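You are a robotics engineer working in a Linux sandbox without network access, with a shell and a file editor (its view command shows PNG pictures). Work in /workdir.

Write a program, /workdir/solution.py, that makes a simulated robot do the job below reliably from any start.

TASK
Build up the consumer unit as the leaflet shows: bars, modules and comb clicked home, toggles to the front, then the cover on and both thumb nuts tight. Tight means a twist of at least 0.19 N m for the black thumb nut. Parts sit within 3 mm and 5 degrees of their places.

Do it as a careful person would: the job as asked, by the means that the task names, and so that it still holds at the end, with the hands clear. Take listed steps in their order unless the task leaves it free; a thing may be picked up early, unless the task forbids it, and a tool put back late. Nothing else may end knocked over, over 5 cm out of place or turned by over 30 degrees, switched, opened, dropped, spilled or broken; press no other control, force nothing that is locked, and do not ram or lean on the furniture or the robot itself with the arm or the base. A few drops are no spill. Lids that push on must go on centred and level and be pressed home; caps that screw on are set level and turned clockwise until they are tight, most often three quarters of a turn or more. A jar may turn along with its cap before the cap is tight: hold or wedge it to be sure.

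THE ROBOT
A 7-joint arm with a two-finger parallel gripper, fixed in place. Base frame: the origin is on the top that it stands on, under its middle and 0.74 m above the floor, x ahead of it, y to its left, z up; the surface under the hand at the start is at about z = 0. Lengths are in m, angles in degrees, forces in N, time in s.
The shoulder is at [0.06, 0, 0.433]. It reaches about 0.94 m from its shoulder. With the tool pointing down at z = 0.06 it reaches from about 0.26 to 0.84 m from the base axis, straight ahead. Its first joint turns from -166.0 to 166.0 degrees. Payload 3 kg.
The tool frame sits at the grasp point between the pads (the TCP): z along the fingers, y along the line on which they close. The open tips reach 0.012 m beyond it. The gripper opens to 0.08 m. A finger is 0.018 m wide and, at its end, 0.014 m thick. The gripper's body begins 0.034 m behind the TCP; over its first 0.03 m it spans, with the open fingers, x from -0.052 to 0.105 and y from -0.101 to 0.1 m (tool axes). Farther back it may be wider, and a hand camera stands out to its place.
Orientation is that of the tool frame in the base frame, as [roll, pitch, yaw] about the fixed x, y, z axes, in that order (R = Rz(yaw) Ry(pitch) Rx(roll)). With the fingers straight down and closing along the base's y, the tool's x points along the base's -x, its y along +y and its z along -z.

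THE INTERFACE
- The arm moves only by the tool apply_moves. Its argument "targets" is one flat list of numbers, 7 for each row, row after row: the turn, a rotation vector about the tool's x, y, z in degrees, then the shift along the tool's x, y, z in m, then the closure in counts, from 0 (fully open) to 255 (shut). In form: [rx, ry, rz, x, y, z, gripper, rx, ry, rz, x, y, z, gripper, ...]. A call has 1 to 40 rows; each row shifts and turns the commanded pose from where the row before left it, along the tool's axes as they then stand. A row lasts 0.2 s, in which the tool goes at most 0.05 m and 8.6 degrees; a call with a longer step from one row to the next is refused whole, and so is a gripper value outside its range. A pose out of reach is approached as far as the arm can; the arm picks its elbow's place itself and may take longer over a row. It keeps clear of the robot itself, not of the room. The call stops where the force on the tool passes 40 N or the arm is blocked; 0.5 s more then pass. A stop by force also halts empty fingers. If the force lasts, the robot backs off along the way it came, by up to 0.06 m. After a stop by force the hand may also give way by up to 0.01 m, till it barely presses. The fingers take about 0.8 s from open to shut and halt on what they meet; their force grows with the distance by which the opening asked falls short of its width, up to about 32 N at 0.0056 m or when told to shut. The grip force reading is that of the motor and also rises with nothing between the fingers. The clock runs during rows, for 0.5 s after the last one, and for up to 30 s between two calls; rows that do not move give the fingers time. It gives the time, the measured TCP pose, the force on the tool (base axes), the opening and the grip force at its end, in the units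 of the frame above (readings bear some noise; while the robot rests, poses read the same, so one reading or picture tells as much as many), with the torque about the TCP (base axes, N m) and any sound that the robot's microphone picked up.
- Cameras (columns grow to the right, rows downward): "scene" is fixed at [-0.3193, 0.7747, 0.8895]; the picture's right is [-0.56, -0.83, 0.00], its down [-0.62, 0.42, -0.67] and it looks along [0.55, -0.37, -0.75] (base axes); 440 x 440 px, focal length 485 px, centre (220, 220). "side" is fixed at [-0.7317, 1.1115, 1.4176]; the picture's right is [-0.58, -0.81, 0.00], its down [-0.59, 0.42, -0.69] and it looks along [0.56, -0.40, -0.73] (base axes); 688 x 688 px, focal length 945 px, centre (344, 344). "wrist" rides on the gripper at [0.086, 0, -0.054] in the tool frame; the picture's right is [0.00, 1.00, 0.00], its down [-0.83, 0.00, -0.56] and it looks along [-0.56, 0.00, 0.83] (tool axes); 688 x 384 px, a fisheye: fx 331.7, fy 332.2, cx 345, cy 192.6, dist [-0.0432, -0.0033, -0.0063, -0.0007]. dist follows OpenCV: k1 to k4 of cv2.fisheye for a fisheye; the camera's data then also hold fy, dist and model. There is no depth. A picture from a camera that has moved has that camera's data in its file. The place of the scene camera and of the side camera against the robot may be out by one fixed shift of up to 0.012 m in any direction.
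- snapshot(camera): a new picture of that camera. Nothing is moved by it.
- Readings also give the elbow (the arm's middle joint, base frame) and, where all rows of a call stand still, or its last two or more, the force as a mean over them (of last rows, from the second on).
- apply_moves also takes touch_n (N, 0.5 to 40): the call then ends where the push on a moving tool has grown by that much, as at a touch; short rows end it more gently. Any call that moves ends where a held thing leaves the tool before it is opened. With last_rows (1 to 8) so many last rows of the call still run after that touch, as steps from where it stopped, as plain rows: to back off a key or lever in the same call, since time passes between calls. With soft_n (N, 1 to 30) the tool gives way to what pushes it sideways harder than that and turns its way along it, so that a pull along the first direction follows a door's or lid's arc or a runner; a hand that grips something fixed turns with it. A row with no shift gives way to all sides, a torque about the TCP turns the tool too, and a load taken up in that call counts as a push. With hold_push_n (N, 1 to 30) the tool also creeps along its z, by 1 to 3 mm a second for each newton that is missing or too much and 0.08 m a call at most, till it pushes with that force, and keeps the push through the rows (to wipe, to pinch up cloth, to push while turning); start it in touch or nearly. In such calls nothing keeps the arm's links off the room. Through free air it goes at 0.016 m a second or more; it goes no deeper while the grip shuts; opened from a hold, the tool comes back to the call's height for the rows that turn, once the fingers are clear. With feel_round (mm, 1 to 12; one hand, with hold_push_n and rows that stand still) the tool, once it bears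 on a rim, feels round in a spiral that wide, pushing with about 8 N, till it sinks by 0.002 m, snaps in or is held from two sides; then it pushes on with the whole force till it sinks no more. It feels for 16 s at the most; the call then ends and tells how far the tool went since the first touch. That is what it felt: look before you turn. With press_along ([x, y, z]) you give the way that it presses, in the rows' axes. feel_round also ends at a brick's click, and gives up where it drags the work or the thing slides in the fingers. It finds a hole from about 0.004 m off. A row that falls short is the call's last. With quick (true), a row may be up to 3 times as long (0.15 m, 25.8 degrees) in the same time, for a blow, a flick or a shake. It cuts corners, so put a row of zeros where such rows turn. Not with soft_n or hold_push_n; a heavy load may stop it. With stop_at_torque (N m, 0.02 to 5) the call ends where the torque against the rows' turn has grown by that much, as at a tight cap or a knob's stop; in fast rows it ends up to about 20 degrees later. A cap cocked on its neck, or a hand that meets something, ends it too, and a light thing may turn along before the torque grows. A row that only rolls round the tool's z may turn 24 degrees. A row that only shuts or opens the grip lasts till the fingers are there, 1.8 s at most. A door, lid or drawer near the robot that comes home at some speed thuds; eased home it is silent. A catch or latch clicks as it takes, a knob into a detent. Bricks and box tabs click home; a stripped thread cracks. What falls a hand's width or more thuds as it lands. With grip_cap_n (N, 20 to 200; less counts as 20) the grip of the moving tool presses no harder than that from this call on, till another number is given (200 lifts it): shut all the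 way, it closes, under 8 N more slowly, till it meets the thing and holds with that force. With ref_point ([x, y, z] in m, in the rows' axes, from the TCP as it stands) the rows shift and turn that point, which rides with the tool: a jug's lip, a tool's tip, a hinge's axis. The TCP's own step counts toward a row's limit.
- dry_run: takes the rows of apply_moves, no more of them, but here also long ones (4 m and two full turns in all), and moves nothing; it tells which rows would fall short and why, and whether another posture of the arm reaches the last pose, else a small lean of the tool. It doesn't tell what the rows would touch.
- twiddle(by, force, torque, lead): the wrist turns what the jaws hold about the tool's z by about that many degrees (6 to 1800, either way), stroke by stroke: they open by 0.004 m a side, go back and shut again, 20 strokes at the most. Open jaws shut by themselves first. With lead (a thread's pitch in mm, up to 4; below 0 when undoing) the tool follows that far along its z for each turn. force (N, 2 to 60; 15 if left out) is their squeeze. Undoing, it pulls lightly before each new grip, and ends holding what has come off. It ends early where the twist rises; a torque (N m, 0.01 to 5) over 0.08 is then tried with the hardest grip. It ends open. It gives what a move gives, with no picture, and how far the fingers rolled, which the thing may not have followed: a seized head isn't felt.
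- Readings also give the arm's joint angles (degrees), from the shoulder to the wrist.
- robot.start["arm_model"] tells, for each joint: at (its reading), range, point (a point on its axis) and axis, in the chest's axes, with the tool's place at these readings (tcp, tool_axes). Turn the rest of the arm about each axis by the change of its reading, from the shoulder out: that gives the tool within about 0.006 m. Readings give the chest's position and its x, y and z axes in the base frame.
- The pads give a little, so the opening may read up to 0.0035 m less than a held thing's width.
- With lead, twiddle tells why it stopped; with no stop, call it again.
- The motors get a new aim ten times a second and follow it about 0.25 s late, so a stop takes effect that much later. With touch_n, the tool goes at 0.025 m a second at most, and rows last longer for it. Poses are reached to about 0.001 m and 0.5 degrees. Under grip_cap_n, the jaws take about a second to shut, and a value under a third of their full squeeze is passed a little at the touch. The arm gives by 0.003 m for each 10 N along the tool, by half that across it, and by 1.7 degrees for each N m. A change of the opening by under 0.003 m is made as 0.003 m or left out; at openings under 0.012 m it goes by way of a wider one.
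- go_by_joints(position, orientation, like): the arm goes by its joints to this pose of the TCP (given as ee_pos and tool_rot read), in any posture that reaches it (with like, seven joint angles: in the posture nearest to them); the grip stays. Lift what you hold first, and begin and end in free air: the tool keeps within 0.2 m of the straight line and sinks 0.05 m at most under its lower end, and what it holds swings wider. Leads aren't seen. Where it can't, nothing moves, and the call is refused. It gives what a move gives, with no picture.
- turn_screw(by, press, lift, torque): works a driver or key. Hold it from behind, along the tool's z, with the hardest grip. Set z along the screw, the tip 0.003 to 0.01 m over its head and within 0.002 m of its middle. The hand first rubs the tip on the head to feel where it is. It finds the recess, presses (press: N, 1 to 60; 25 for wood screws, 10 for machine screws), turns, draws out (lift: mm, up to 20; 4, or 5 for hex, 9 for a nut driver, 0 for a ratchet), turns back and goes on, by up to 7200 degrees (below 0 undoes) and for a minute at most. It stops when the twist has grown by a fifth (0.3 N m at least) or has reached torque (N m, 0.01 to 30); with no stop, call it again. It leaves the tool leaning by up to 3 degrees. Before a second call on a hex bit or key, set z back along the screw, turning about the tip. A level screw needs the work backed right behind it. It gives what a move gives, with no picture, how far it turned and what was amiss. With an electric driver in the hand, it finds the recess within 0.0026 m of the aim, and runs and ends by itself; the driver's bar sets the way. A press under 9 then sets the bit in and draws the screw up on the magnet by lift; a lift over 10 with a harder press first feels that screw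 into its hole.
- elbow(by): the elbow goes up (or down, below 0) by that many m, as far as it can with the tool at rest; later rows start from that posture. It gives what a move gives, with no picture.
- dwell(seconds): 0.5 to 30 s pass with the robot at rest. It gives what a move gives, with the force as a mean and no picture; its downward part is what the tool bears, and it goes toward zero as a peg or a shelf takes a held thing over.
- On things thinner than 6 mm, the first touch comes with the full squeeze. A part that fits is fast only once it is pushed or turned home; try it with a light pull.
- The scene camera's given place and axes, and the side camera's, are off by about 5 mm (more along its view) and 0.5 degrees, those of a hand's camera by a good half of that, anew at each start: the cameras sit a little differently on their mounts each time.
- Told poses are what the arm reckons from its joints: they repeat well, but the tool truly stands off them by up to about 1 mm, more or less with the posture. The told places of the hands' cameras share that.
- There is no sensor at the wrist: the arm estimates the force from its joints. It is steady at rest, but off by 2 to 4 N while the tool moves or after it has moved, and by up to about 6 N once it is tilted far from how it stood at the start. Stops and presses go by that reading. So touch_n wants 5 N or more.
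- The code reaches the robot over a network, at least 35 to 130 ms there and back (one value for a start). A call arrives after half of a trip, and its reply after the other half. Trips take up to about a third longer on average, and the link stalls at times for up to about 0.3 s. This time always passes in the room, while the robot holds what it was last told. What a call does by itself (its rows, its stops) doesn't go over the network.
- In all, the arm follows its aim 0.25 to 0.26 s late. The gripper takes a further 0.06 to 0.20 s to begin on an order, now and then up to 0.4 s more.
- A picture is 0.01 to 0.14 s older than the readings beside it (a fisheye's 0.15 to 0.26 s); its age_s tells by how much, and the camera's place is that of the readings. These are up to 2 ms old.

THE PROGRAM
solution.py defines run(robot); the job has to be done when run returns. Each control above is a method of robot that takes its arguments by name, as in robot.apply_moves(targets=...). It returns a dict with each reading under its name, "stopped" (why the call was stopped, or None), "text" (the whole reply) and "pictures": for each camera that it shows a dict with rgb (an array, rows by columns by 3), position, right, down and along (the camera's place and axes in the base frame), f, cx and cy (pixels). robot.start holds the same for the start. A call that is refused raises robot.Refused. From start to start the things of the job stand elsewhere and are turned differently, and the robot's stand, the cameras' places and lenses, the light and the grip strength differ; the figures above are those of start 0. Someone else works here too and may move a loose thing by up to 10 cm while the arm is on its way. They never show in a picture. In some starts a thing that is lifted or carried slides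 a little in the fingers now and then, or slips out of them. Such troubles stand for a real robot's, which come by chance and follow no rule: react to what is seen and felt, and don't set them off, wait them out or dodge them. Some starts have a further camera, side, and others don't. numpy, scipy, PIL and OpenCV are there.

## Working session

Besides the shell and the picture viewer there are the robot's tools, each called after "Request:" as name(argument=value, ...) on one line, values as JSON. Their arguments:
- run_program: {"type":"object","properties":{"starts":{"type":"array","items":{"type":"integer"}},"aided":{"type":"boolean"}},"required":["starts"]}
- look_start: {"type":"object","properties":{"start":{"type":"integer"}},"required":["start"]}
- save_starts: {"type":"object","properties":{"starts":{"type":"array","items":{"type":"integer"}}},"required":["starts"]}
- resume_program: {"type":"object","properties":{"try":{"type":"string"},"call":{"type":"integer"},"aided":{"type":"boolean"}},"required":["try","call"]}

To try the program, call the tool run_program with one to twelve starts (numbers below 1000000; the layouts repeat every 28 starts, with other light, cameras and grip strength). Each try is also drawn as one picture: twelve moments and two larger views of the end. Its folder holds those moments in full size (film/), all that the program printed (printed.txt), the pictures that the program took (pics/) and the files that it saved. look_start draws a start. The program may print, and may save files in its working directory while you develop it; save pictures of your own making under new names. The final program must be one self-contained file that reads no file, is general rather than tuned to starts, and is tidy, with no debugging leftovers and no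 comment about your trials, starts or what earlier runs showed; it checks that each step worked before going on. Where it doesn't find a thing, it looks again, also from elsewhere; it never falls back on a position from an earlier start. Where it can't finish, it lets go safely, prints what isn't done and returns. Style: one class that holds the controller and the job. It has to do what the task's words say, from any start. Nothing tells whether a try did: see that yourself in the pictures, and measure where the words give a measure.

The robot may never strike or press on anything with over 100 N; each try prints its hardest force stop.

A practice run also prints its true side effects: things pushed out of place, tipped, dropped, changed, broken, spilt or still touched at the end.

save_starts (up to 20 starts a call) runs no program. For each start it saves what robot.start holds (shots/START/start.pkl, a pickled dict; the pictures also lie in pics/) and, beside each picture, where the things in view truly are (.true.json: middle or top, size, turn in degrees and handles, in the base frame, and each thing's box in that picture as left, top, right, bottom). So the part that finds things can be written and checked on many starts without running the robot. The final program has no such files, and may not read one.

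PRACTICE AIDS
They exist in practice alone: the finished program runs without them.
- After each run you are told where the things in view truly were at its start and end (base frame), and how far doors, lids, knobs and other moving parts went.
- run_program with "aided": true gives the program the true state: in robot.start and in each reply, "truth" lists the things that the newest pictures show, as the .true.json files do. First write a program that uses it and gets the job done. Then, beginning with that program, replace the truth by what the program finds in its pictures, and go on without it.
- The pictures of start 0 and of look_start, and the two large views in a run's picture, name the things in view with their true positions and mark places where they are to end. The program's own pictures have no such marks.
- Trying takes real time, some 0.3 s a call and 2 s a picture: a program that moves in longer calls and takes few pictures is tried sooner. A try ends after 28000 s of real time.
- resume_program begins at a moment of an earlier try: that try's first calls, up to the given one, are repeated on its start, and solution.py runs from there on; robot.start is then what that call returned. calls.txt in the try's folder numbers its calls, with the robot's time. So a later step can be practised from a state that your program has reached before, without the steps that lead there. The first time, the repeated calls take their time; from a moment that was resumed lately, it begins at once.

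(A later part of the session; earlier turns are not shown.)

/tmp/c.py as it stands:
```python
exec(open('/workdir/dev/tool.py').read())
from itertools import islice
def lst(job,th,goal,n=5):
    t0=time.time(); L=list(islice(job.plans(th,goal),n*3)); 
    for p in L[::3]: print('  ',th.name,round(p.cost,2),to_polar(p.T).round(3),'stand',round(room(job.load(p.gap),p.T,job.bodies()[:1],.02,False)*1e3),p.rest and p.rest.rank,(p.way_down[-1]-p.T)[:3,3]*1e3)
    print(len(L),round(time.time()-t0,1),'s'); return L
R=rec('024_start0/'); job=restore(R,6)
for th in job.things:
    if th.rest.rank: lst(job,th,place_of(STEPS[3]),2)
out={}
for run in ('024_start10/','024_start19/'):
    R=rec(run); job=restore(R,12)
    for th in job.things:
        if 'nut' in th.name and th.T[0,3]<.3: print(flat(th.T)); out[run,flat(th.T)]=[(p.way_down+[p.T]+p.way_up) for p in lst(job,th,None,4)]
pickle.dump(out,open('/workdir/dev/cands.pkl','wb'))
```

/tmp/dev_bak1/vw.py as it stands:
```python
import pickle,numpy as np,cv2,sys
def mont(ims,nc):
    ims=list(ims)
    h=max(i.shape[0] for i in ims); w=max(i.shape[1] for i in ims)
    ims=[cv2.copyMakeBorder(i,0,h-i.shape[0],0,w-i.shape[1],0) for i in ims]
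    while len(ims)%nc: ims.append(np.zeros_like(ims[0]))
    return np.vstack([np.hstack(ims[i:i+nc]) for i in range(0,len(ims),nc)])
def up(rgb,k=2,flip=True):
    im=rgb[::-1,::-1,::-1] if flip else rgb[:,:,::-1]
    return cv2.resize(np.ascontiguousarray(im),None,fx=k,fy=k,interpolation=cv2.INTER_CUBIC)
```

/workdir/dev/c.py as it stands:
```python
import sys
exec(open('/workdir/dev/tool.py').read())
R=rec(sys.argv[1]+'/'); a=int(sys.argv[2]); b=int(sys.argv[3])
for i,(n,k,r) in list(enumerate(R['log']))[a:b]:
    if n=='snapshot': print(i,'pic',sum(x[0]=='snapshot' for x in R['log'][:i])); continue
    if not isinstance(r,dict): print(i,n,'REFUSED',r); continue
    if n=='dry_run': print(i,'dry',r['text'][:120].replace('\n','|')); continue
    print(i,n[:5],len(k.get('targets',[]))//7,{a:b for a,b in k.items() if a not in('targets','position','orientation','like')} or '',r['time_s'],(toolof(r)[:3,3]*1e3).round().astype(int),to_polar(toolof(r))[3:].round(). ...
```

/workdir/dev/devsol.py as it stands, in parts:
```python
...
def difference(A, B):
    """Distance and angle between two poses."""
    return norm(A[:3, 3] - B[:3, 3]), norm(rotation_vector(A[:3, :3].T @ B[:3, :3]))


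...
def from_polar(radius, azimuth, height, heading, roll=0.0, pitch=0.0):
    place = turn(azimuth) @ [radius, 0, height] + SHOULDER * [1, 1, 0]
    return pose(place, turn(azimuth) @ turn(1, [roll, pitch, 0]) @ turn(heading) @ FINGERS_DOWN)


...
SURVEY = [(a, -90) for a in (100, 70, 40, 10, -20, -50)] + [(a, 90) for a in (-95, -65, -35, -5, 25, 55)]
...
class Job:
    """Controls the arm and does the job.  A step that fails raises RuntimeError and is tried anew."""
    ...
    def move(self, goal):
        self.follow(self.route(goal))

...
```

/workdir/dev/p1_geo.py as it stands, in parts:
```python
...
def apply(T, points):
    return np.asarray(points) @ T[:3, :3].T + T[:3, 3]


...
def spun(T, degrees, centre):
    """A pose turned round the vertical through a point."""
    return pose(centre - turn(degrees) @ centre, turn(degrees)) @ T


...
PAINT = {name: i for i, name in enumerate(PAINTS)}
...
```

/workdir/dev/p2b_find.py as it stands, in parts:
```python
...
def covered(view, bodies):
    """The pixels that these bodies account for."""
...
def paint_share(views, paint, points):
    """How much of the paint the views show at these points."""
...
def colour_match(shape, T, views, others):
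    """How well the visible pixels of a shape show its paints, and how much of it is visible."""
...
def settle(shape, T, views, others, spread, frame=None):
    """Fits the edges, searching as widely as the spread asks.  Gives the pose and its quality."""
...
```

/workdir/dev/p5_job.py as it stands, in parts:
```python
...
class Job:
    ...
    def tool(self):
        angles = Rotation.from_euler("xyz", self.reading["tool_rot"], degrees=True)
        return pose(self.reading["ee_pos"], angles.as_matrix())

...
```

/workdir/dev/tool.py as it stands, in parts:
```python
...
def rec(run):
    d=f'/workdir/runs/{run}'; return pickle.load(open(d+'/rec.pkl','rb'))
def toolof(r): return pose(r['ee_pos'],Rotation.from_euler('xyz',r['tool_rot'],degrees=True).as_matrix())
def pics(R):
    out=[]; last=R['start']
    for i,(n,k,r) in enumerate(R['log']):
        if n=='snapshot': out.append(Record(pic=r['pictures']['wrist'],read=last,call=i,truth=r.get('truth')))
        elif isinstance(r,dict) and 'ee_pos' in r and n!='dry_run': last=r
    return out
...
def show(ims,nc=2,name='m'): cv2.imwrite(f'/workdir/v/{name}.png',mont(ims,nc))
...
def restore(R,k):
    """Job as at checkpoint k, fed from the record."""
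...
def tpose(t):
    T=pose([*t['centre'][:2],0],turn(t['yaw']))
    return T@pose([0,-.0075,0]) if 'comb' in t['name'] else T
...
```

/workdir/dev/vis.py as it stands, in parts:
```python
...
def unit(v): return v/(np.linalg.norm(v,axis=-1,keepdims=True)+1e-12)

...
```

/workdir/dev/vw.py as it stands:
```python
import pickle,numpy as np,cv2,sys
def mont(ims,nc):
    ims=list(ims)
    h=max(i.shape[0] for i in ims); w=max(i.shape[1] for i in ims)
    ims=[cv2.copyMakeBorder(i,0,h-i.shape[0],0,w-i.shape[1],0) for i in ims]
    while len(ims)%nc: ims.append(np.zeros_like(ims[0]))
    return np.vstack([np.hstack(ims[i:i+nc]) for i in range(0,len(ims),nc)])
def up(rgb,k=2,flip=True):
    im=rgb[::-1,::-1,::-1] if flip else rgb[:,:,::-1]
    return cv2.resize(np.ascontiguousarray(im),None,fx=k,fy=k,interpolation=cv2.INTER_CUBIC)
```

View /workdir/runs/025_start34/film.png

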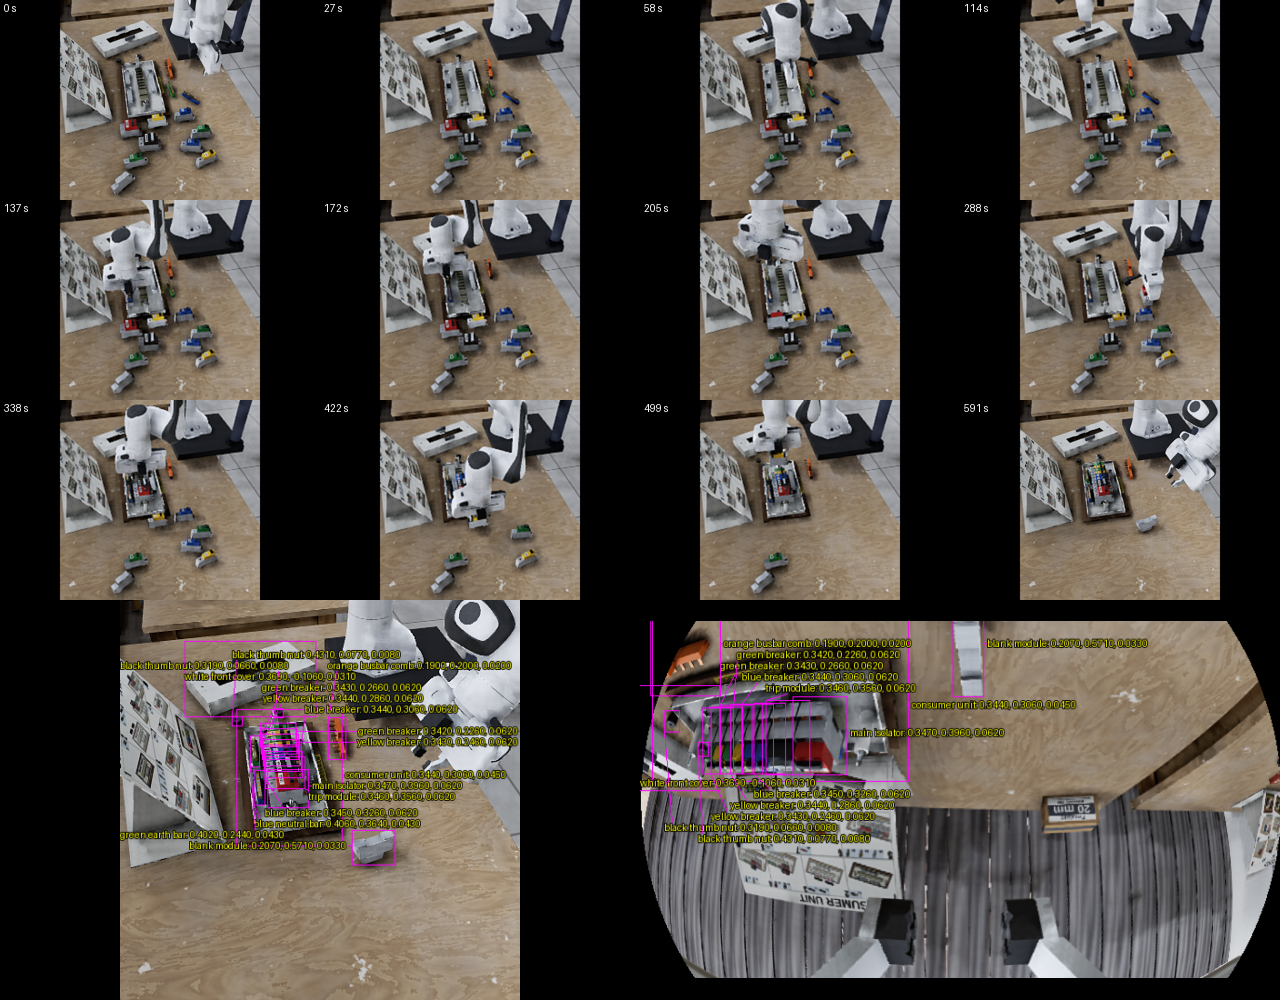

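```bash
cd /workdir; python3 dev/c.py 025_start34 276 290; python3 dev/c.py 025_start28 0 24 | grep -v pic
```

```text
276 apply 3  549.8 [342 226 136] [49 -1  0] [-1.5, -1.5, -4.3] 0.0567 [ 61  16 -15 160  26   7 -68]  
277 pic 71
278 dry every row is in reach
279 apply 25  556.9 [474 746 118] [-30 -20 -35] [1.1, -1.0, -4.2] 0.0338 [ 88  86 -46  55  35  20  32]  
280 pic 72
281 dry every row is in reach
282 apply 1  558.3 [474 746 119] [-30 -20 -35] [1.0, -1.0, -4.0] 0.0338 [ 88  86 -46  55  35  20  32]  
283 apply 8 {'touch_n': 12} 561.9 [475 747  59] [-31 -20 -34] [-0.9, -1.5, -2.1] 0.0338 [ 81  98 -49  37  30  24  42]  
284 apply 1  563.2 [475 747  59] [-31 -20 -34] [-0.7, -1.5, -1.7] 0.0175 [ 81  98 -49  37  30  24  42]  
285 apply 8  565.4 [473 747 179] [-30 -21 -35] [0.4, 0.4, -4.3] 0.0175 [ 90  77 -44  63  28  21  32]  
286 apply 23  570.2 [132 560 172] [-78 -36  -7] [-0.6, -0.6, -2.7] 0.0175 [125  36 -36 123 -32  31 118]  ["row 15 (row 15: the arm would meet the robot's body; short by 0.02 m and 2.0 degrees)"]
287 apply 1  571.0 [132 560 172] [-78 -36  -7] [-0.2, -0.4, -2.5] 0.0175 [125  36 -36 123 -32  31 118]  
288 pic 73
289 apply 11  572.5 [130 559 172] [-79 -36  -7] [-0.7, -1.3, -2.8] 0.0175 [126  36 -36 123 -32  32 119]  ["row 3 (row 3: the arm would meet the robot's body; short by 0.027 m and 2.0 degrees)"]
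0 apply 6  1.8 [-21 463 360] [-90   0   0] [0.7, 0.2, -0.6] 0.08 [124  -8 -24 139  -4  49  93]  
2 apply 14  5.2 [220 442 360] [-90   0   0] [0.4, -1.2, -0.7] 0.08 [110 -10 -39 139  -9  49  97]  
4 apply 14  8.6 [420 301 359] [-90   0   0] [-1.3, -2.4, -1.7] 0.08 [ 94 -13 -53 139 -14  50 100]  
6 apply 14  12.0 [523  81 360] [-90   0   0] [-0.2, 0.4, -2.0] 0.08 [ 75 -17 -64 138 -20  52 105]  
8 apply 14  15.6 [ 501 -161  360] [-90   0   0] [-0.9, -1.0, 2.1] 0.08 [ 47 -19 -66 138 -22  52 106]  
10 apply 14  19.0 [ 362 -359  361] [-90   0   0] [-0.1, -1.5, -0.4] 0.08 [ 18 -20 -67 138 -24  52 108]  
12 apply 29  25.4 [  19 -469  362] [90  0  0] [0.7, 0.1, 1.2] 0.08 [ -6 -61 -77 134 -61  79 -47]  
14 apply 14  28.9 [ 259 -425  361] [90  0  0] [-0.8, -3.0, -0.9] 0.08 [ 23 -58 -77 134 -58  76 -48]  
16 apply 14  32.3 [ 445 -270  360] [90  0  1] [-0.9, -0.4, 0.0] 0.08 [ 52 -54 -78 134 -55  74 -50]  
18 apply 14  35.7 [528 -40 359] [90  0  0] [-1.1, -1.2, -1.5] 0.08 [ 81 -50 -78 135 -53  71 -52]  
20 apply 14  39.1 [487 198 360] [90  0  0] [0.1, -1.6, -1.1] 0.08 [110 -47 -78 135 -50  68 -54]  
22 apply 14  42.6 [330 385 359] [90  0  0] [-0.7, -1.6, -1.1] 0.08 [138 -42 -78 136 -47  65 -56]  
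```

```bash
cd /workdir; cat > /tmp/exp1.py <<'E'

def run(robot):
    job=Job(robot); j=lambda:np.round(job.reading['joint angles']).astype(int)
    def reset(tag):
        a=j(); t=job.reading['time_s']; T=job.tool
        try:
            job.reading=robot.elbow(by=0.3)
        except robot.Refused as e: print('refused',e)
        print(tag,a,'->',j(),round(job.reading['time_s']-t,1),np.round(difference(T,job.tool),4),job.reading['stopped'],[ (k,str(v)[:80]) for k,v in job.reading.items() if 'elbow' in k])
    for az,h in SURVEY:
        job.move(from_polar(.47,az,.36,h)); reset((az,h))
    for P in ((.33,-70,.2,30),(.6,75,.2,-60),(.3,0,.16,180),(.75,-40,.2,0),(.3,60,.2,-90),(.45,-60,.3,190),(.45,85,.3,-100)):
        try: job.move(from_polar(*P))
        except RuntimeError as e: print(e)
        reset(P)
    print(job.reading['text'])
E
cat dev/devsol.py /tmp/exp1.py > solution.py
```

```text
(no output)
```

Request:
run_program(starts=[28])

```text
start 28: the program ran to its end; ended at 133 s after 47 calls; force stops 0; side effects: none; picture: runs/026_start28/film.png
truly, at the start (base frame, m): consumer unit middle [0.334, 0.3, 0.045], turned -94.0 degrees; white front cover middle [0.375, -0.052, 0.031], turned 1.0 degrees; main isolator middle [0.362, 0.546, 0.037], turned -98.0 degrees; trip module middle [0.412, 0.609, 0.037], turned -92.0 degrees; blue breaker middle [0.216, 0.532, 0.037], turned -91.0 degrees; blue breaker middle [0.141, 0.636, 0.037], turned -105.0 degrees; yellow breaker middle [0.248, 0.583, 0.037], turned -84.0 degrees; green breaker middle [0.243, 0.671, 0.037], turned -110.0 degrees; yellow breaker middle [0.167, 0.733, 0.037], turned -77.0 degrees; green breaker middle [0.424, 0.662, 0.037], turned -92.0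 degrees; blank module middle [0.347, 0.751, 0.033], turned -59.0 degrees; blue neutral bar middle [0.181, 0.438, 0.013], turned -76.0 degrees; green earth bar middle [0.159, 0.312, 0.013], turned -105.0 degrees; orange busbar comb middle [0.17, 0.162, 0.02], turned -95.0 degrees; black thumb nut middle [0.296, 0.074, 0.008], turned -91.0 degrees; black thumb nut middle [0.441, 0.078, 0.008], turned -78.0 degrees
truly, at the end (base frame, m): consumer unit middle [0.334, 0.3, 0.045], turned -94.0 degrees; white front cover middle [0.375, -0.052, 0.031], turned 1.0 degrees; main isolator middle [0.362, 0.546, 0.037], turned -98.0 degrees; trip module middle [0.412, 0.609, 0.037], turned -92.0 degrees; blue breaker middle [0.216, 0.532, 0.037], turned -91.0 degrees; blue breaker middle [0.141, 0.636, 0.037], turned -105.0 degrees; yellow breaker middle [0.248, 0.583, 0.037], turned -84.0 degrees; green breaker middle [0.243, 0.671, 0.037], turned -110.0 degrees; yellow breaker middle [0.167, 0.733, 0.037], turned -77.0 degrees; green breaker middle [0.424, 0.662, 0.037], turned -92.0 degrees; blank module middle [0.347, 0.751, 0.033], turned -59.0 degrees; blue neutral bar middle [0.181, 0.438, 0.013], turned -76.0 degrees; green earth bar middle [0.159, 0.312, 0.013], turned -105.0 degrees; orange busbar comb middle [0.17, 0.162, 0.02], turned -95.0 degrees; black thumb nut middle [0.296, 0.074, 0.008], turned -91.0 degrees; black thumb nut middle [0.441, 0.078, 0.008], turned -78.0 degrees
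w', '[0.1019, -0.019, 0.756]')]
(-20, -90) [ 25 -11 -44 139 -11  50  98] -> [ 25 -11 -44 139 -11  50  98] 0.8 [0. 0.] None [('elbow', '[0.0799, -0.0539, 0.7538]')]
(-50, -90) [  8 -15 -57 139 -16  50 102] -> [ -2 -12 -48 139 -11  50  98] 1.1 [0. 0.] None [('elbow', '[0.0479, -0.0609, 0.7539]')]
(-95, 90) [-12 -42 -78 136 -46  64 -56] -> [-43 -12 -52 139 -12  50 -81] 1.6 [0.   0.14] None [('elbow', '[0.003, -0.0351, 0.7528]')]
(-65, 90) [-26 -10 -38 139  -8  49 -83] -> [-26 -10 -38 139  -8  49 -83] 0.9 [0.  0.1] None [('elbow', '[0.045, -0.0498, 0.7561]')]
(-35, 90) [-11  -9 -24 139  -4  50 -87] -> [-11  -9 -24 139  -4  50 -87] 0.9 [0. 0.] None [('elbow', '[0.0799, -0.0379, 0.757]')]
(-5, 90) [  4  -8  -9 139  -2  48 -88] -> [  4  -8  -9 139  -2  48 -88] 0.9 [0. 0.] None [('elbow', '[0.0969, -0.0101, 0.7569]')]
(25, 90) [ 20  -8   5 139   1  49 -91] -> [ 20  -8   5 139   1  49 -91] 0.9 [0. 0.] None [('elbow', '[0.0919, 0.019, 0.757]')]
(55, 90) [ 35  -8  20 139   4  49 -93] -> [ 35  -8  20 139   4  49 -93] 0.8 [0. 0.] None [('elbow', '[0.07, 0.0411, 0.7571]')]
(0.33, -70, 0.2, 30) [-38  -5 -35 168 -10  16 -23] -> [-38  -5 -35 168 -10  16 -23] 0.9 [0. 0.] None [('elbow', '[0.061, -0.0611, 0.754]')]
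(0.6, 75, 0.2, -60) [ 59  29  16 116 -13  36  69] -> [ 59  29  16 116 -13  36  69] 0.9 [0. 0.] None [('elbow', '[0.1551, 0.204, 0.6691]')]
(0.3, 0, 0.16, 180) [ -42    5   34  171  -29    6 -160] -> [ -42    5   34  171  -29    6 -160] 0.9 [0. 0.] None [('elbow', '[0.1609, -0.0301, 0.742]')]
(0.75, -40, 0.2, 0) [-32  53 -12  73  12  55  -6] -> [-32  53 -12  73  12  55  -6] 0.8 [0.  0.1] None [('elbow', '[0.3079, -0.1718, 0.558]')]
(0.3, 60, 0.2, -90) [ 49  -9  14 174   7  15  85] -> [ 49  -9  14 174   7  15  85] 0.8 [0. 0.] None [('elbow', '[0.0659, 0.0361, 0.758]')]
(0.45, -60, 0.3, 190) [  11  -14  -72  145  -21   41 -174] -> [   4  -11  -65  146  -16   40 -178] 1.0 [0.  0.1] None [('elbow', '[0.0399, -0.0759, 0.7501]')]
(0.45, 85, 0.3, -100) [ 54  -5  31 146   5  39  96] -> [ 54  -5  31 146   5  39  96] 0.9 [0. 0.] None [('elbow', '[0.049, 0.0581, 0.754]')]
time_s: 132.6
ee_pos: [0.0994, 0.4478, 0.3007]
tool_rot: [-179.9, -0.1, 165.1]
wrist_force: [-0.8, -0.7, 0.3]
torque: [0.11, 0.25, 0.12]
finger_gap: 0.08
grasp_force: 0.1
joint angles: [54.5, -5.4, 30.7, 145.7, 4.6, 39.1, 96.4]
elbow: [0.049, 0.0581, 0.754]
out of reach, approached as far as the arm can: row 1
chest position: [0.0, -0.0, 0.433]
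chest axes: [[1.0, 0.0, 0.0], [0.0, 1.0, 0.0], [0.0, 0.0, 1.0]]
```

```bash
cd /workdir; grep -n 'mount' runs/025_start3*/notes.txt runs/025_start29/notes.txt| cut -c1-200; python3 dev/c.py 025_start35 44 62; for s in 29 30 31 32 33 34 36 37 38; do echo $s; grep -A1 -E "^== |lowered" runs/025_start$s/notes.txt | grep -E "^==|lowered" | awk '/^==/{n=$2" "$3} /lowered/{print "  ",n,$0}' | cut -c1-110 | grep -E "bar|comb"; done
```

```text
runs/025_start30/notes.txt:21:mount [0.65 1.43 0.21 0.25 0.24 0.06] unit (452, -44, 0, -142) 0.65 5
runs/025_start31/notes.txt:21:mount [ 0.53 -0.68 -6.06  0.2   0.02 -0.  ] unit (439, -23, 0, -132) 0.73 5
runs/025_start32/notes.txt:21:mount [ 1.54  0.85 -0.88 -0.09  0.09  0.01] unit (367, 284, 0, -89) 0.69 5
runs/025_start33/notes.txt:21:mount [ 0.63 -0.18  2.06 -0.25 -0.28 -0.12] unit (359, 295, 0, -90) 0.71 5
runs/025_start34/notes.txt:21:mount [ 1.46 -1.64  3.37 -0.02  0.4   0.08] unit (344, 305, 0, -92) 0.74 5
runs/025_start35/notes.txt:19:mount [-1.09  1.82 -0.96 -0.33  0.23 -0.1 ] unit (334, 289, 0, 87) 0.63 3
runs/025_start36/notes.txt:21:mount [-0.92  2.98 -0.75 -0.36 -0.21  0.33] unit (472, -39, 0, -133) 0.68 5
runs/025_start37/notes.txt:21:mount [-0.79  3.23 -1.76 -0.18 -0.09  0.05] unit (455, -29, 0, -134) 0.76 5
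runs/025_start38/notes.txt:21:mount [ 1.92  0.76  2.53  0.03 -0.14 -0.17] unit (458, 91, 0, -135) 0.75 5
runs/025_start29/notes.txt:21:mount [ 4.81 -0.25 -7.69  0.05 -0.23 -0.18] unit (458, -35, 0, -130) 0.73 5
44 apply 18  126.4 [266 426 310] [90  0  0] [1.4, 0.0, -2.1] 0.012 [126  -4 -62 141  -6  42 -86]  
45 pic 18
46 dry every row is in reach
47 apply 32  141.7 [150 486 111] [186   0   0] [1.0, 1.4, 1.0] 0.0299 [  92   30  -10  135   18   16 -199]  
48 pic 19
49 dry every row is in reach
50 apply 1  153.0 [150 486 111] [186   0   0] [1.2, 1.3, 0.9] 0.0299 [  92   30  -10  135   18   16 -199]  
51 apply 10 {'touch_n': 12} 157.9 [151 486  16] [186   0   0] [1.3, 0.4, 1.4] 0.0299 [  80   46    0  128    3    6 -187]  
52 apply 1  159.1 [151 486  16] [186   0   0] [1.1, 0.2, 1.5] 0.0135 [  80   46    0  128    3    6 -187]  
53 apply 9  161.5 [149 485 171] [185   0   0] [0.2, 0.7, -0.2] 0.0135 [  80   20   -1  138    1   22 -186]  
54 apply 40  170.1 [291 255 126] [39  0  0] [0.6, 0.2, -0.1] 0.0135 [ 83  19 -22 158  59   8 -83]  
55 apply 4  171.5 [271 233 117] [39  0  0] [0.4, 0.7, -0.2] 0.0135 [ 76  19 -13 160  72   4 -94]  
56 pic 20
57 apply 7  173.9 [270 233  56] [38  0  0] [0.6, 1.2, 0.4] 0.0135 [  71   34   -6  147  105    3 -125]  
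58 pic 21
59 apply 7 {'touch_n': 8} 175.7 [270 233  52] [38  0  0] [-1.1, 0.4, 2.7] 0.0135 [  71   35   -6  146  106    4 -126] stopped in row 5: the force on the tool changed by as much as was asked; the commanded pos 
60 apply 8 {'hold_push_n': 24} 177.8 [270 234  49] [38  0  0] [-3.1, 2.3, 21.5] 0.0135 [  72   36   -6  146  107    4 -127]  
61 apply 8 {'hold_push_n': 30} 180.0 [270 234  49] [38  0  0] [-3.8, 0.5, 27.7] 0.0135 [  72   36   -7  145  108    4 -128]  
29
   ('neutral bar',    lowered [-0.62 -0.29  3.   -0.11 -0.05 -0.31] [-0.9, -0.7, 2.6] None
   ('earth bar',    lowered [-0.86  0.91  6.24  0.14 -0.01  0.26] [0.3, 0.1, 1.1] None
   ('comb', (20,    lowered [0.06 0.42 0.71 0.02 0.03 0.06] [-0.4, 0.8, -0.1] None
30
   ('neutral bar',    lowered [-0.41 -0.48  1.88  0.09 -0.03 -0.12] [-0.2, 0.7, 2.9] None
   ('earth bar',    lowered [ 0.21  0.32  2.58 -0.56  0.21 -0.09] [-1.7, 1.1, 2.7] None
   ('comb', (20,    lowered [-0.12  0.05  1.45  0.05 -0.11 -0.11] [0.6, -0.7, 1.2] None
31
   ('neutral bar',    lowered [ 0.06 -0.03  1.93 -0.41 -0.02 -0.28] [-0.8, -0.4, 1.3] None
   ('earth bar',    lowered [ 0.6   0.03  0.3   0.05 -0.19 -0.27] [-3.7, 0.8, -2.3] snap
   ('comb', (20,    lowered [-0.02  0.69  0.79  0.19  0.06  0.06] [-0.2, -0.2, 2.1] None
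32
   ('neutral bar',    lowered [ 0.22  0.3   1.93  0.08 -0.61 -0.02] [0.7, 0.7, 0.4] None
   ('earth bar',    lowered [-0.48  0.11  0.66 -0.38  0.93  0.06] [-0.5, 0.0, -3.3] snap
   ('comb', (20,    lowered [-0.68 -1.16  1.43 -0.92 -0.09  0.06] [0.8, -0.8, 2.4] None
33
   ('neutral bar',    lowered [ 0.23  0.41  1.64  0.35 -0.13  0.08] [-3.7, -0.2, 2.1] None
   ('earth bar',    lowered [ 0.42  0.24  1.52  0.39 -0.29  0.23] [-0.4, -0.7, -1.0] None
   ('comb', (20,    lowered [-0.5   0.44  0.79  0.39 -0.03 -0.33] [0.1, -1.2, 0.6] None
34
   ('neutral bar',    lowered [-0.11  0.16  2.12 -0.09 -0.01 -0.03] [-1.8, -0.5, -1.0] None
   ('earth bar',    lowered [-0.28 -0.04  0.61  0.06  0.06  0.01] [-1.6, 0.7, -0.3] None
36
   ('neutral bar',    lowered [ 0.42  0.23  2.58  0.02  0.11 -0.17] [-1.1, -2.0, 2.0] None
   ('earth bar',    lowered [ 0.08  0.19  3.23 -0.59  0.05  0.03] [-0.8, -0.3, 1.3] None
   ('comb', (20,    lowered [-0.16 -0.1   0.75  0.07 -0.02 -0.11] [0.8, -1.4, 0.6] None
37
   ('neutral bar',    lowered [ 0.04  0.34  1.15  0.33 -0.4   0.13] [-1.4, 0.0, 1.3] None
   ('earth bar',    lowered [-0.05 -0.21  1.75 -0.03  0.31 -0.08] [-0.4, -0.2, 0.0] None
   ('comb', (20,    lowered [-0.04  0.05  0.42 -0.13  0.11  0.3 ] [-0.8, -0.3, 1.9] None
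38
   ('neutral bar',    lowered [-0.11 -0.23  4.7  -0.3   0.88 -0.04] [-0.3, -0.4, 1.5] None
   ('earth bar',    lowered [-0.64  0.66  5.23  0.53  0.48  0.01] [-0.4, -0.5, 1.1] None
   ('comb', (20,    lowered [-0.26 -1.01 -0.07 -0.47 -0.06 -0.13] [-1.4, 1.1, 3.7] None
```

```bash
cd /workdir; cat > /tmp/b.py <<'E'
exec(open('/workdir/dev/tool.py').read())
R=rec('025_start35/'); job=restore(R,1); P=pics(R)
ims=[]
for p in P:
    if 44<p.call<66:
        print(p.call,[(t['name'],t['centre'],t['yaw'],t['tilt']) for t in p.truth if 'neutral' in t['name'] or 'consumer unit'==t['name']],toolof(p.read)[:3,3])
        ims.append(cv2.resize(p.pic['rgb'][100:384,180:510,::-1],None,fx=2,fy=2,interpolation=cv2.INTER_CUBIC))
show(ims[:4],2)
E
python3 /tmp/b.py
```

```text
45 [('consumer unit', [0.334, 0.289, 0.045], -94.0, 0), ('blue neutral bar', [0.15, 0.486, 0.013], -95.0, 0)] [0.27 0.43 0.31]
48 [('consumer unit', [0.334, 0.289, 0.045], -94.0, 0), ('blue neutral bar', [0.15, 0.486, 0.013], -95.0, 0)] [0.15 0.49 0.11]
56 [('consumer unit', [0.334, 0.289, 0.045], -94.0, 0), ('blue neutral bar', [0.271, 0.233, 0.114], 87.0, 0)] [0.27 0.23 0.12]
58 [('consumer unit', [0.334, 0.289, 0.045], -94.0, 0), ('blue neutral bar', [0.27, 0.234, 0.053], 86.0, 1)] [0.27 0.23 0.06]
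65 [('consumer unit', [0.334, 0.289, 0.045], -94.0, 0), ('blue neutral bar', [0.27, 0.234, 0.115], 86.0, 5)] [0.27 0.23 0.12]
```

View /workdir/v/m.png

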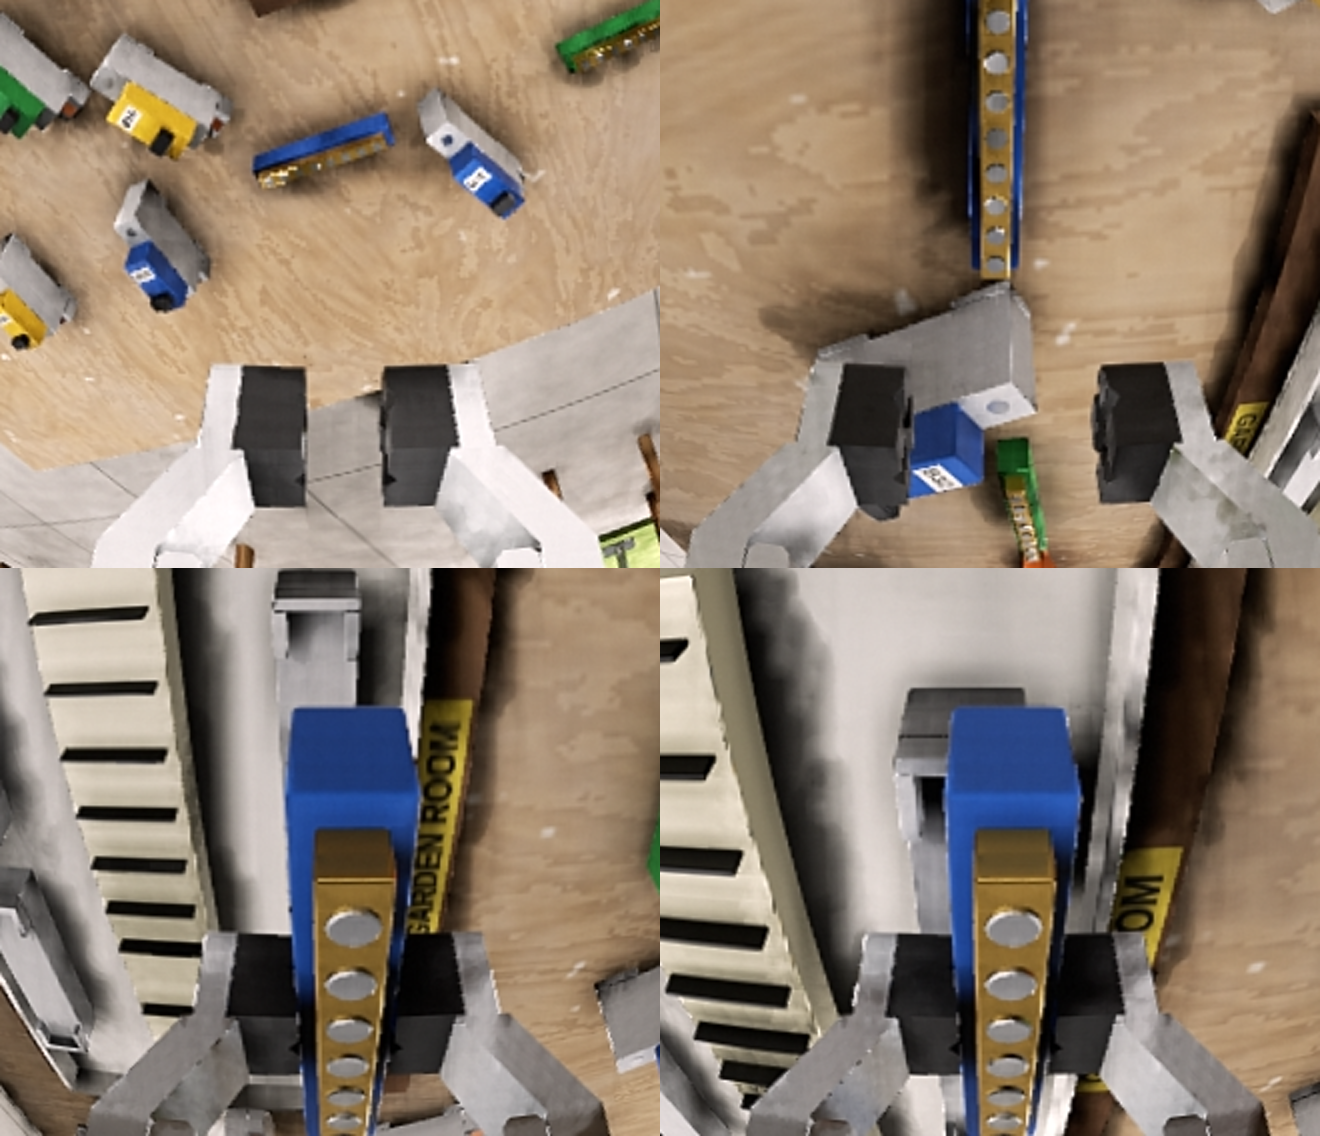

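```bash
cd /workdir; grep -h 'search unit' runs/025_start*/notes.txt | cut -c1-150; cat > /tmp/b.py <<'E'
exec(open('/workdir/dev/tool.py').read()); os.environ.pop('ECHO')
for s in (35,29,30,31,32,33,34,36,37,38):
    R=rec(f'025_start{s}/'); job=restore(R,0); P=pics(R)
    t=[t for t in R['start']['truth'] if t['name']=='consumer unit'][0]; U=tpose(t)
    out=[]
    for T in (U,spun(U,180,U[:3,3])):
        for v in job.overview: v.open=np.where(covered(v,v.hand),0,v.colours)
        pts=apply(T,[[x,y,.012] for x in np.linspace(-.05,.05,21) for y in (-.095,-.09,-.086)])
        out.append((paint_share(job.overview,PAINT['label'],pts).mean().round(2),paint_share(job.overview,PAINT['board'],pts).mean().round(2),round(colour_match(job.unit.shape,T,job.overview,[])[0],2),round(settle(job.unit.shape,T,job.overview,[],(5,5,0,0,0,4))[1],2)))
    print(s,np.array(out).ravel())
E
python3 /tmp/b.py
```

```text
  search unit [(0.46, (333, 300, 0, -95), 0, 0), (0.4, (334, 300, 0, 86), 0, 0), (0.37, (333, 280, 0, -94), 0, 0)]
  search unit [(0.47, (460, -33, 0, -131), 0, 0), (0.46, (460, -33, 0, -131), 0, 0), (0.45, (460, -33, 0, -131), 0, 0)]
  search unit [(0.45, (453, -46, 0, -142), 0, 0), (0.39, (453, -46, 0, 38), 0, 0)]
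  search unit [(0.55, (442, -23, 0, -132), 0, 0), (0.53, (442, -23, 0, -132), 0, 0), (0.44, (442, -22, 0, 48), 0, 0)]
  search unit [(0.49, (364, 282, 0, -89), 0, 0), (0.4, (364, 282, 0, 91), 0, 0)]
  search unit [(0.53, (357, 295, 0, -90), 0, 0), (0.43, (357, 294, 0, 90), 0, 0)]
  search unit [(0.51, (348, 307, 0, -92), 0, 0), (0.42, (347, 308, 0, 88), 0, 0)]
  search unit [(0.39, (336, 286, 0, 86), 0, 0), (0.37, (332, 286, 0, -92), 0, 0)]
  search unit [(0.41, (473, -32, 0, -132), 0, 0), (0.41, (473, -32, 0, -132), 0, 0), (0.35, (473, -32, 0, 48), 0, 0)]
  search unit [(0.39, (449, -31, 0, -132), 0, 0), (0.38, (449, -31, 0, -132), 0, 0), (0.32, (450, -32, 0, 48), 0, 0)]
  search unit [(0.55, (457, 91, 0, -135), 0, 0), (0.46, (458, 91, 0, 45), 0, 0)]
  search unit [(0.45, (325, 294, 0, -88), 0, 0), (0.45, (325, 294, 0, -88), 0, 0), (0.42, (326, 294, 0, 92), 0, 0)]
35 [0.47 0.19 0.7  0.71 0.11 0.64 0.64 0.62]
29 [0.54 0.18 0.71 0.67 0.16 0.62 0.66 0.58]
30 [0.5  0.23 0.71 0.64 0.07 0.55 0.64 0.55]
31 [0.57 0.19 0.77 0.73 0.1  0.59 0.69 0.62]
32 [0.52 0.16 0.74 0.67 0.12 0.57 0.68 0.58]
33 [0.54 0.12 0.78 0.69 0.09 0.56 0.7  0.6 ]
34 [0.48 0.18 0.79 0.75 0.09 0.54 0.71 0.64]
36 [0.56 0.2  0.73 0.66 0.11 0.58 0.67 0.57]
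37 [0.48 0.15 0.74 0.7  0.09 0.56 0.66 0.6 ]
38 [0.51 0.13 0.81 0.72 0.11 0.62 0.73 0.63]
```

```bash
cd /workdir; for s in 29 30 31 32 33 34 36 37 38; do echo $s; grep -h 'search blank' runs/025_start$s/notes.txt | cut -c22-150; done; for s in 29 30 31 33 36 38; do echo "#### $s"; grep -E -B3 "SETBACK|stopped:.*(passed|force|blocked)" runs/025_start$s/notes.txt | grep -v '\[pic' | cut -c1-210; done
```

```text
29
 [(0.61, (853, 148, 0, -130), 0, 0), (0.56, (853, 148, 0, 50), 0, 0)]
 [(0.61, (853, 148, 0, -130), 0, 0), (0.6, (853, 148, 0, -130), 0, 0), (0.49, (853, 148, 0, 50), 0, 0)]
 [(0.58, (499, 254, 0, -131), 0, 0), (0.51, (499, 254, 0, 50), 0, 0), (0.38, (506, 247, 0, 48), 0, 0)]
30
 [(0.6, (843, 172, 0, -140), 0, 0), (0.54, (843, 172, 0, 40), 0, 0), (0.52, (843, 172, 0, 38), 0, 0)]
 [(0.64, (843, 172, 0, -141), 0, 0), (0.53, (843, 172, 0, 39), 0, 0), (0.53, (843, 172, 0, 39), 0, 0)]
 [(0.52, (500, 253, 0, -143), 0, 0), (0.44, (500, 253, 0, 37), 0, 0)]
31
 [(0.61, (855, 180, 0, -169), 0, 0), (0.53, (855, 180, 0, 10), 0, 0)]
 [(0.65, (854, 180, 0, -169), 0, 0), (0.65, (854, 180, 0, -169), 0, 0), (0.54, (854, 180, 0, 11), 0, 0)]
 [(0.7, (470, 305, 0, -131), 0, 0), (0.59, (470, 305, 0, 49), 0, 0), (0.58, (470, 305, 0, 49), 0, 0)]
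32
 [(0.7, (344, 685, 0, -75), 0, 0), (0.62, (344, 685, 0, 105), 0, 0)]
 [(0.77, (344, 685, 0, -75), 0, 0), (0.76, (344, 685, 0, -75), 0, 0), (0.63, (344, 685, 0, 105), 0, 0)]
33
 [(0.64, (493, 723, 0, -96), 0, 0), (0.57, (493, 723, 0, 85), 0, 0)]
 [(0.59, (494, 724, 0, -97), 0, 0), (0.57, (494, 724, 0, -96), 0, 0), (0.51, (494, 724, 0, 83), 0, 0)]
 [(0.63, (129, 482, 0, -90), 0, 0), (0.53, (129, 482, 0, 90), 0, 0), (0.53, (129, 482, 0, 90), 0, 0)]
34
 [(0.67, (478, 748, 0, -59), 0, 0), (0.63, (478, 748, 0, 121), 0, 0)]
 [(0.66, (477, 749, 0, -59), 0, 0), (0.65, (477, 749, 0, -59), 0, 0), (0.59, (477, 749, 0, 121), 0, 0)]
36
 [(0.65, (727, 332, 0, -115), 0, 0), (0.57, (727, 332, 0, 66), 0, 0), (0.57, (727, 332, 0, 66), 0, 0)]
 [(0.74, (727, 332, 0, -115), 0, 0), (0.63, (727, 332, 0, 65), 0, 0), (0.47, (736, 328, 0, 64), 0, 0)]
37
 [(0.64, (816, 246, 0, -115), 0, 0), (0.58, (816, 246, 0, 65), 0, 0)]
 [(0.69, (815, 246, 0, -116), 0, 0), (0.6, (815, 246, 0, 64), 0, 0), (0.59, (815, 246, 0, 64), 0, 0)]
 [(0.71, (470, 304, 0, -134), 0, 0), (0.61, (470, 304, 0, 46), 0, 0), (0.6, (470, 304, 0, 46), 0, 0)]
38
 [(0.7, (751, 435, 0, -111), 0, 0), (0.62, (751, 434, 0, 69), 0, 0), (0.42, (733, 439, 0, 88), 0, 0)]
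 [(0.69, (750, 434, 0, -111), 0, 0), (0.59, (750, 434, 0, 69), 0, 0), (0.58, (750, 434, 0, 69), 0, 0)]
 [(0.67, (397, 396, 0, -136), 0, 0), (0.55, (397, 396, 0, 44), 0, 0), (0.53, (397, 396, 0, 44), 0, 0)]
 [(0.75, (392, 404, 0, -140), 0, 0), (0.67, (392, 404, 0, 40), 0, 0), (0.66, (392, 404, -1, -140), 0, 3)]
 [(0.74, (392, 404, 0, -140), 0, 0), (0.67, (392, 404, -1, -140), 0, 3), (0.67, (392, 404, -1, -140), 0, 3)]
#### 29
  search green breaker [(0.59, (586, 329, 0, -139), 0, 0), (0.32, (586, 329, 0, 41), 0, 0), (0.32, (586, 329, 0, 41), 0, 0)]
  plan green breaker -1.27 [ 0.62 32.01  0.06  9.09  0.   -0.  ] 0.06 seat [ 0.  0. 20.] [ 0.  0. 20.]
SETBACK the green breaker is no longer in the hand
--
  plan comb 1.45 [  0.22   4.98   0.04 -63.54   0.     0.  ] 0.046 seat [ 0.  0. 20.] [ 0.  0. 20.]
  search comb [(0.47, (277, 19, 0, -149), 0, 0), (0.41, (276, 18, 0, 31), 0, 0), (0.33, (294, 29, 0, -149), 0, 0)]
SETBACK the comb does not stay in sight
--
  search comb [(0.56, (276, 19, 0, -149), 0, 0), (0.51, (276, 20, -1, -149), 1, 3), (0.5, (276, 20, -1, -149), 1, 3)]
  plan comb 4.99 [  0.22   5.41   0.04  26.02 -13.16  26.96] 0.028 (331, 172, 0, -85) [ 0.  0. 20.] [ 0.  0. 20.]
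SETBACK the comb is no longer in the hand
--
straightening [-64.6, -22.7, 98.9, 144.7, 38.4, 38.1, -136.8] [-64.6, -22.7, 98.9, 144.7, 38.4, 38.1, -136.8] (448, 228, 250, -40)
straightened [29.9, -13.0, 0.5, 141.2, 0.2, 51.8, -109.5] None
   heard thud
SETBACK the comb is no longer in the hand
#### 30
  plan comb 2.73 [  0.2    1.55   0.04 -42.83   0.     0.  ] 0.046 seat [ 21.78 -20.63   3.  ] [20.  0. 20.]
  search comb [(0.5, (262, 6, 0, -131), 0, 0), (0.36, (275, 21, 0, -131), 0, 0), (0.34, (262, 6, 0, 49), 0, 0)]
SETBACK the comb does not stay in sight
#### 31
   error [ 0.34  0.07 -0.44  0.02 -0.2  -0.31] 0.56 unit [ 0.11 -0.02  0.12  0.   -0.04 -0.  ]
   lowered [-0.88 -0.08  5.26  0.02 -0.2  -0.31] [0.2, 0.3, 1.1] None
   heard snap
   stopped: stopped in row 6: the force on the tool passed its limit at 40 N (the readings are from after the stop); the c [-0.4, 0.7, -2.1]
#### 33
   error [ 0.42  0.03  0.09  0.19 -0.18 -0.  ] 0.42 unit [-0.04  0.14 -0.16 -0.22 -0.01  0.07]
   lowered [ 0.22  0.47  4.49  0.29 -0.18 -0.1 ] [0.7, 1.2, -0.2] None
   heard snap
   stopped: stopped in row 5: the force on the tool passed its limit at 43 N (the readings are from after the stop); the c [0.7, 0.6, -1.1]
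#### 36
  search neutral bar [(0.4, (388, 222, 0, -157), 0, 0), (0.2, (343, 203, 0, -157), 0, 0)]
  plan neutral bar -1.22 [  0.4   34.11   0.02 -10.72   0.     0.  ] 0.03 seat [ 0.  0. 20.] [ 0.  0. 20.]
SETBACK the fingers closed to 0 mm on the neutral bar
--
   call 42 cpu 43
   stopped: ["row 7 (row 7: the arm would meet the robot's body; short by 0.008 m and 7.0 degrees)"] [0.3, -0.4, 0.4]
SETBACK the hand stopped 64 mm and 54 degrees short
#### 38
  search blank module [(0.67, (397, 396, 0, -136), 0, 0), (0.55, (397, 396, 0, 44), 0, 0), (0.53, (397, 396, 0, 44), 0, 0)]
  plan blank module -1.23 [ 0.52 49.61  0.06 -5.39  0.   -0.  ] 0.06 seat [ 0.  0. 20.] [ 0.  0. 20.]
SETBACK the blank module is no longer in the hand
--
  search thumb nut [(0.66, (265, -25, 0, 30), 0, 0)]
  plan thumb nut 5.48 [ 0.21 -6.99  0.02  6.99 -1.83 14.89] 0.033 (319, 207, 0, -135) [ 0.  0. 20.] [ 0.  0. 20.]
SETBACK the thumb nut is no longer in the hand
--
straightening [107.1, -41.9, -95.0, 142.3, -58.5, 51.2, 25.8] [107.1, -41.9, -95.0, 142.2, -58.5, 51.2, 25.8] (494, 121, 250, -150)
straightened [15.9, -13.1, -0.2, 141.4, -0.4, 51.6, -14.1] None
   stopped: ['row 3 (row 3: joint 5 at its end (1 is at the shoulder); short by 0.021 m and 0.0 degrees)'] [1.2, 2.2, -1.1]
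SETBACK the hand stopped 95 mm and 0 degrees short
--
straightened [-16.4, -0.8, 55.2, 116.3, 0.9, 64.0, -171.2] None
   in hand [ 0.13 -0.43 -2.35  0.22 12.15 -0.02] 0.5 0.49
SETBACK there is no place for the thumb nut
--
   call 363 cpu 110
   in hand [-0.67  0.    0.46  0.01 -0.37 -0.05] 0.49 0.49
SETBACK there is no place for the thumb nut
--
  search thumb nut [(0.35, (414, 138, 82, -142), 129, 3), (0.34, (407, 135, 78, 172), 127, 3), (0.33, (141, -69, 0, 82), 0, 0)]
SETBACK the hand cannot get at the thumb nut
--
  search thumb nut [(0.35, (562, 205, 87, 23), 119, 3), (0.34, (555, 201, 84, -113), 91, 3), (0.34, (555, 198, 84, 93), 86, 3)]
SETBACK the hand cannot get at the thumb nut
--
  search thumb nut [(0.36, (559, 192, 91, -117), 133, 3), (0.36, (569, 190, 91, -114), 128, 3), (0.35, (561, 203, 92, -147), 135, 3)]
SETBACK the hand cannot get at the thumb nut
--
  search thumb nut [(0.42, (565, 193, 94, -59), 159, 3), (0.36, (567, 191, 93, -102), 140, 3), (0.36, (566, 189, 90, 16), 125, 3)]
SETBACK the hand cannot get at the thumb nut
--
  search thumb nut [(0.37, (566, 191, 94, 2), 144, 3), (0.36, (561, 203, 93, 9), 140, 3), (0.34, (560, 203, 92, -117), 131, 3)]
SETBACK the hand cannot get at the thumb nut
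--
  search thumb nut [(0.35, (558, 193, 91, -37), 129, 3), (0.34, (561, 205, 89, -170), 123, 3), (0.34, (555, 197, 89, -114), 118, 3)]
SETBACK the hand cannot get at the thumb nut
--
  search thumb nut [(0.35, (557, 195, 90, -108), 125, 3), (0.33, (563, 189, 89, 2), 123, 3), (0.33, (558, 206, 87, 41), 100, 3)]
SETBACK the hand cannot get at the thumb nut
```

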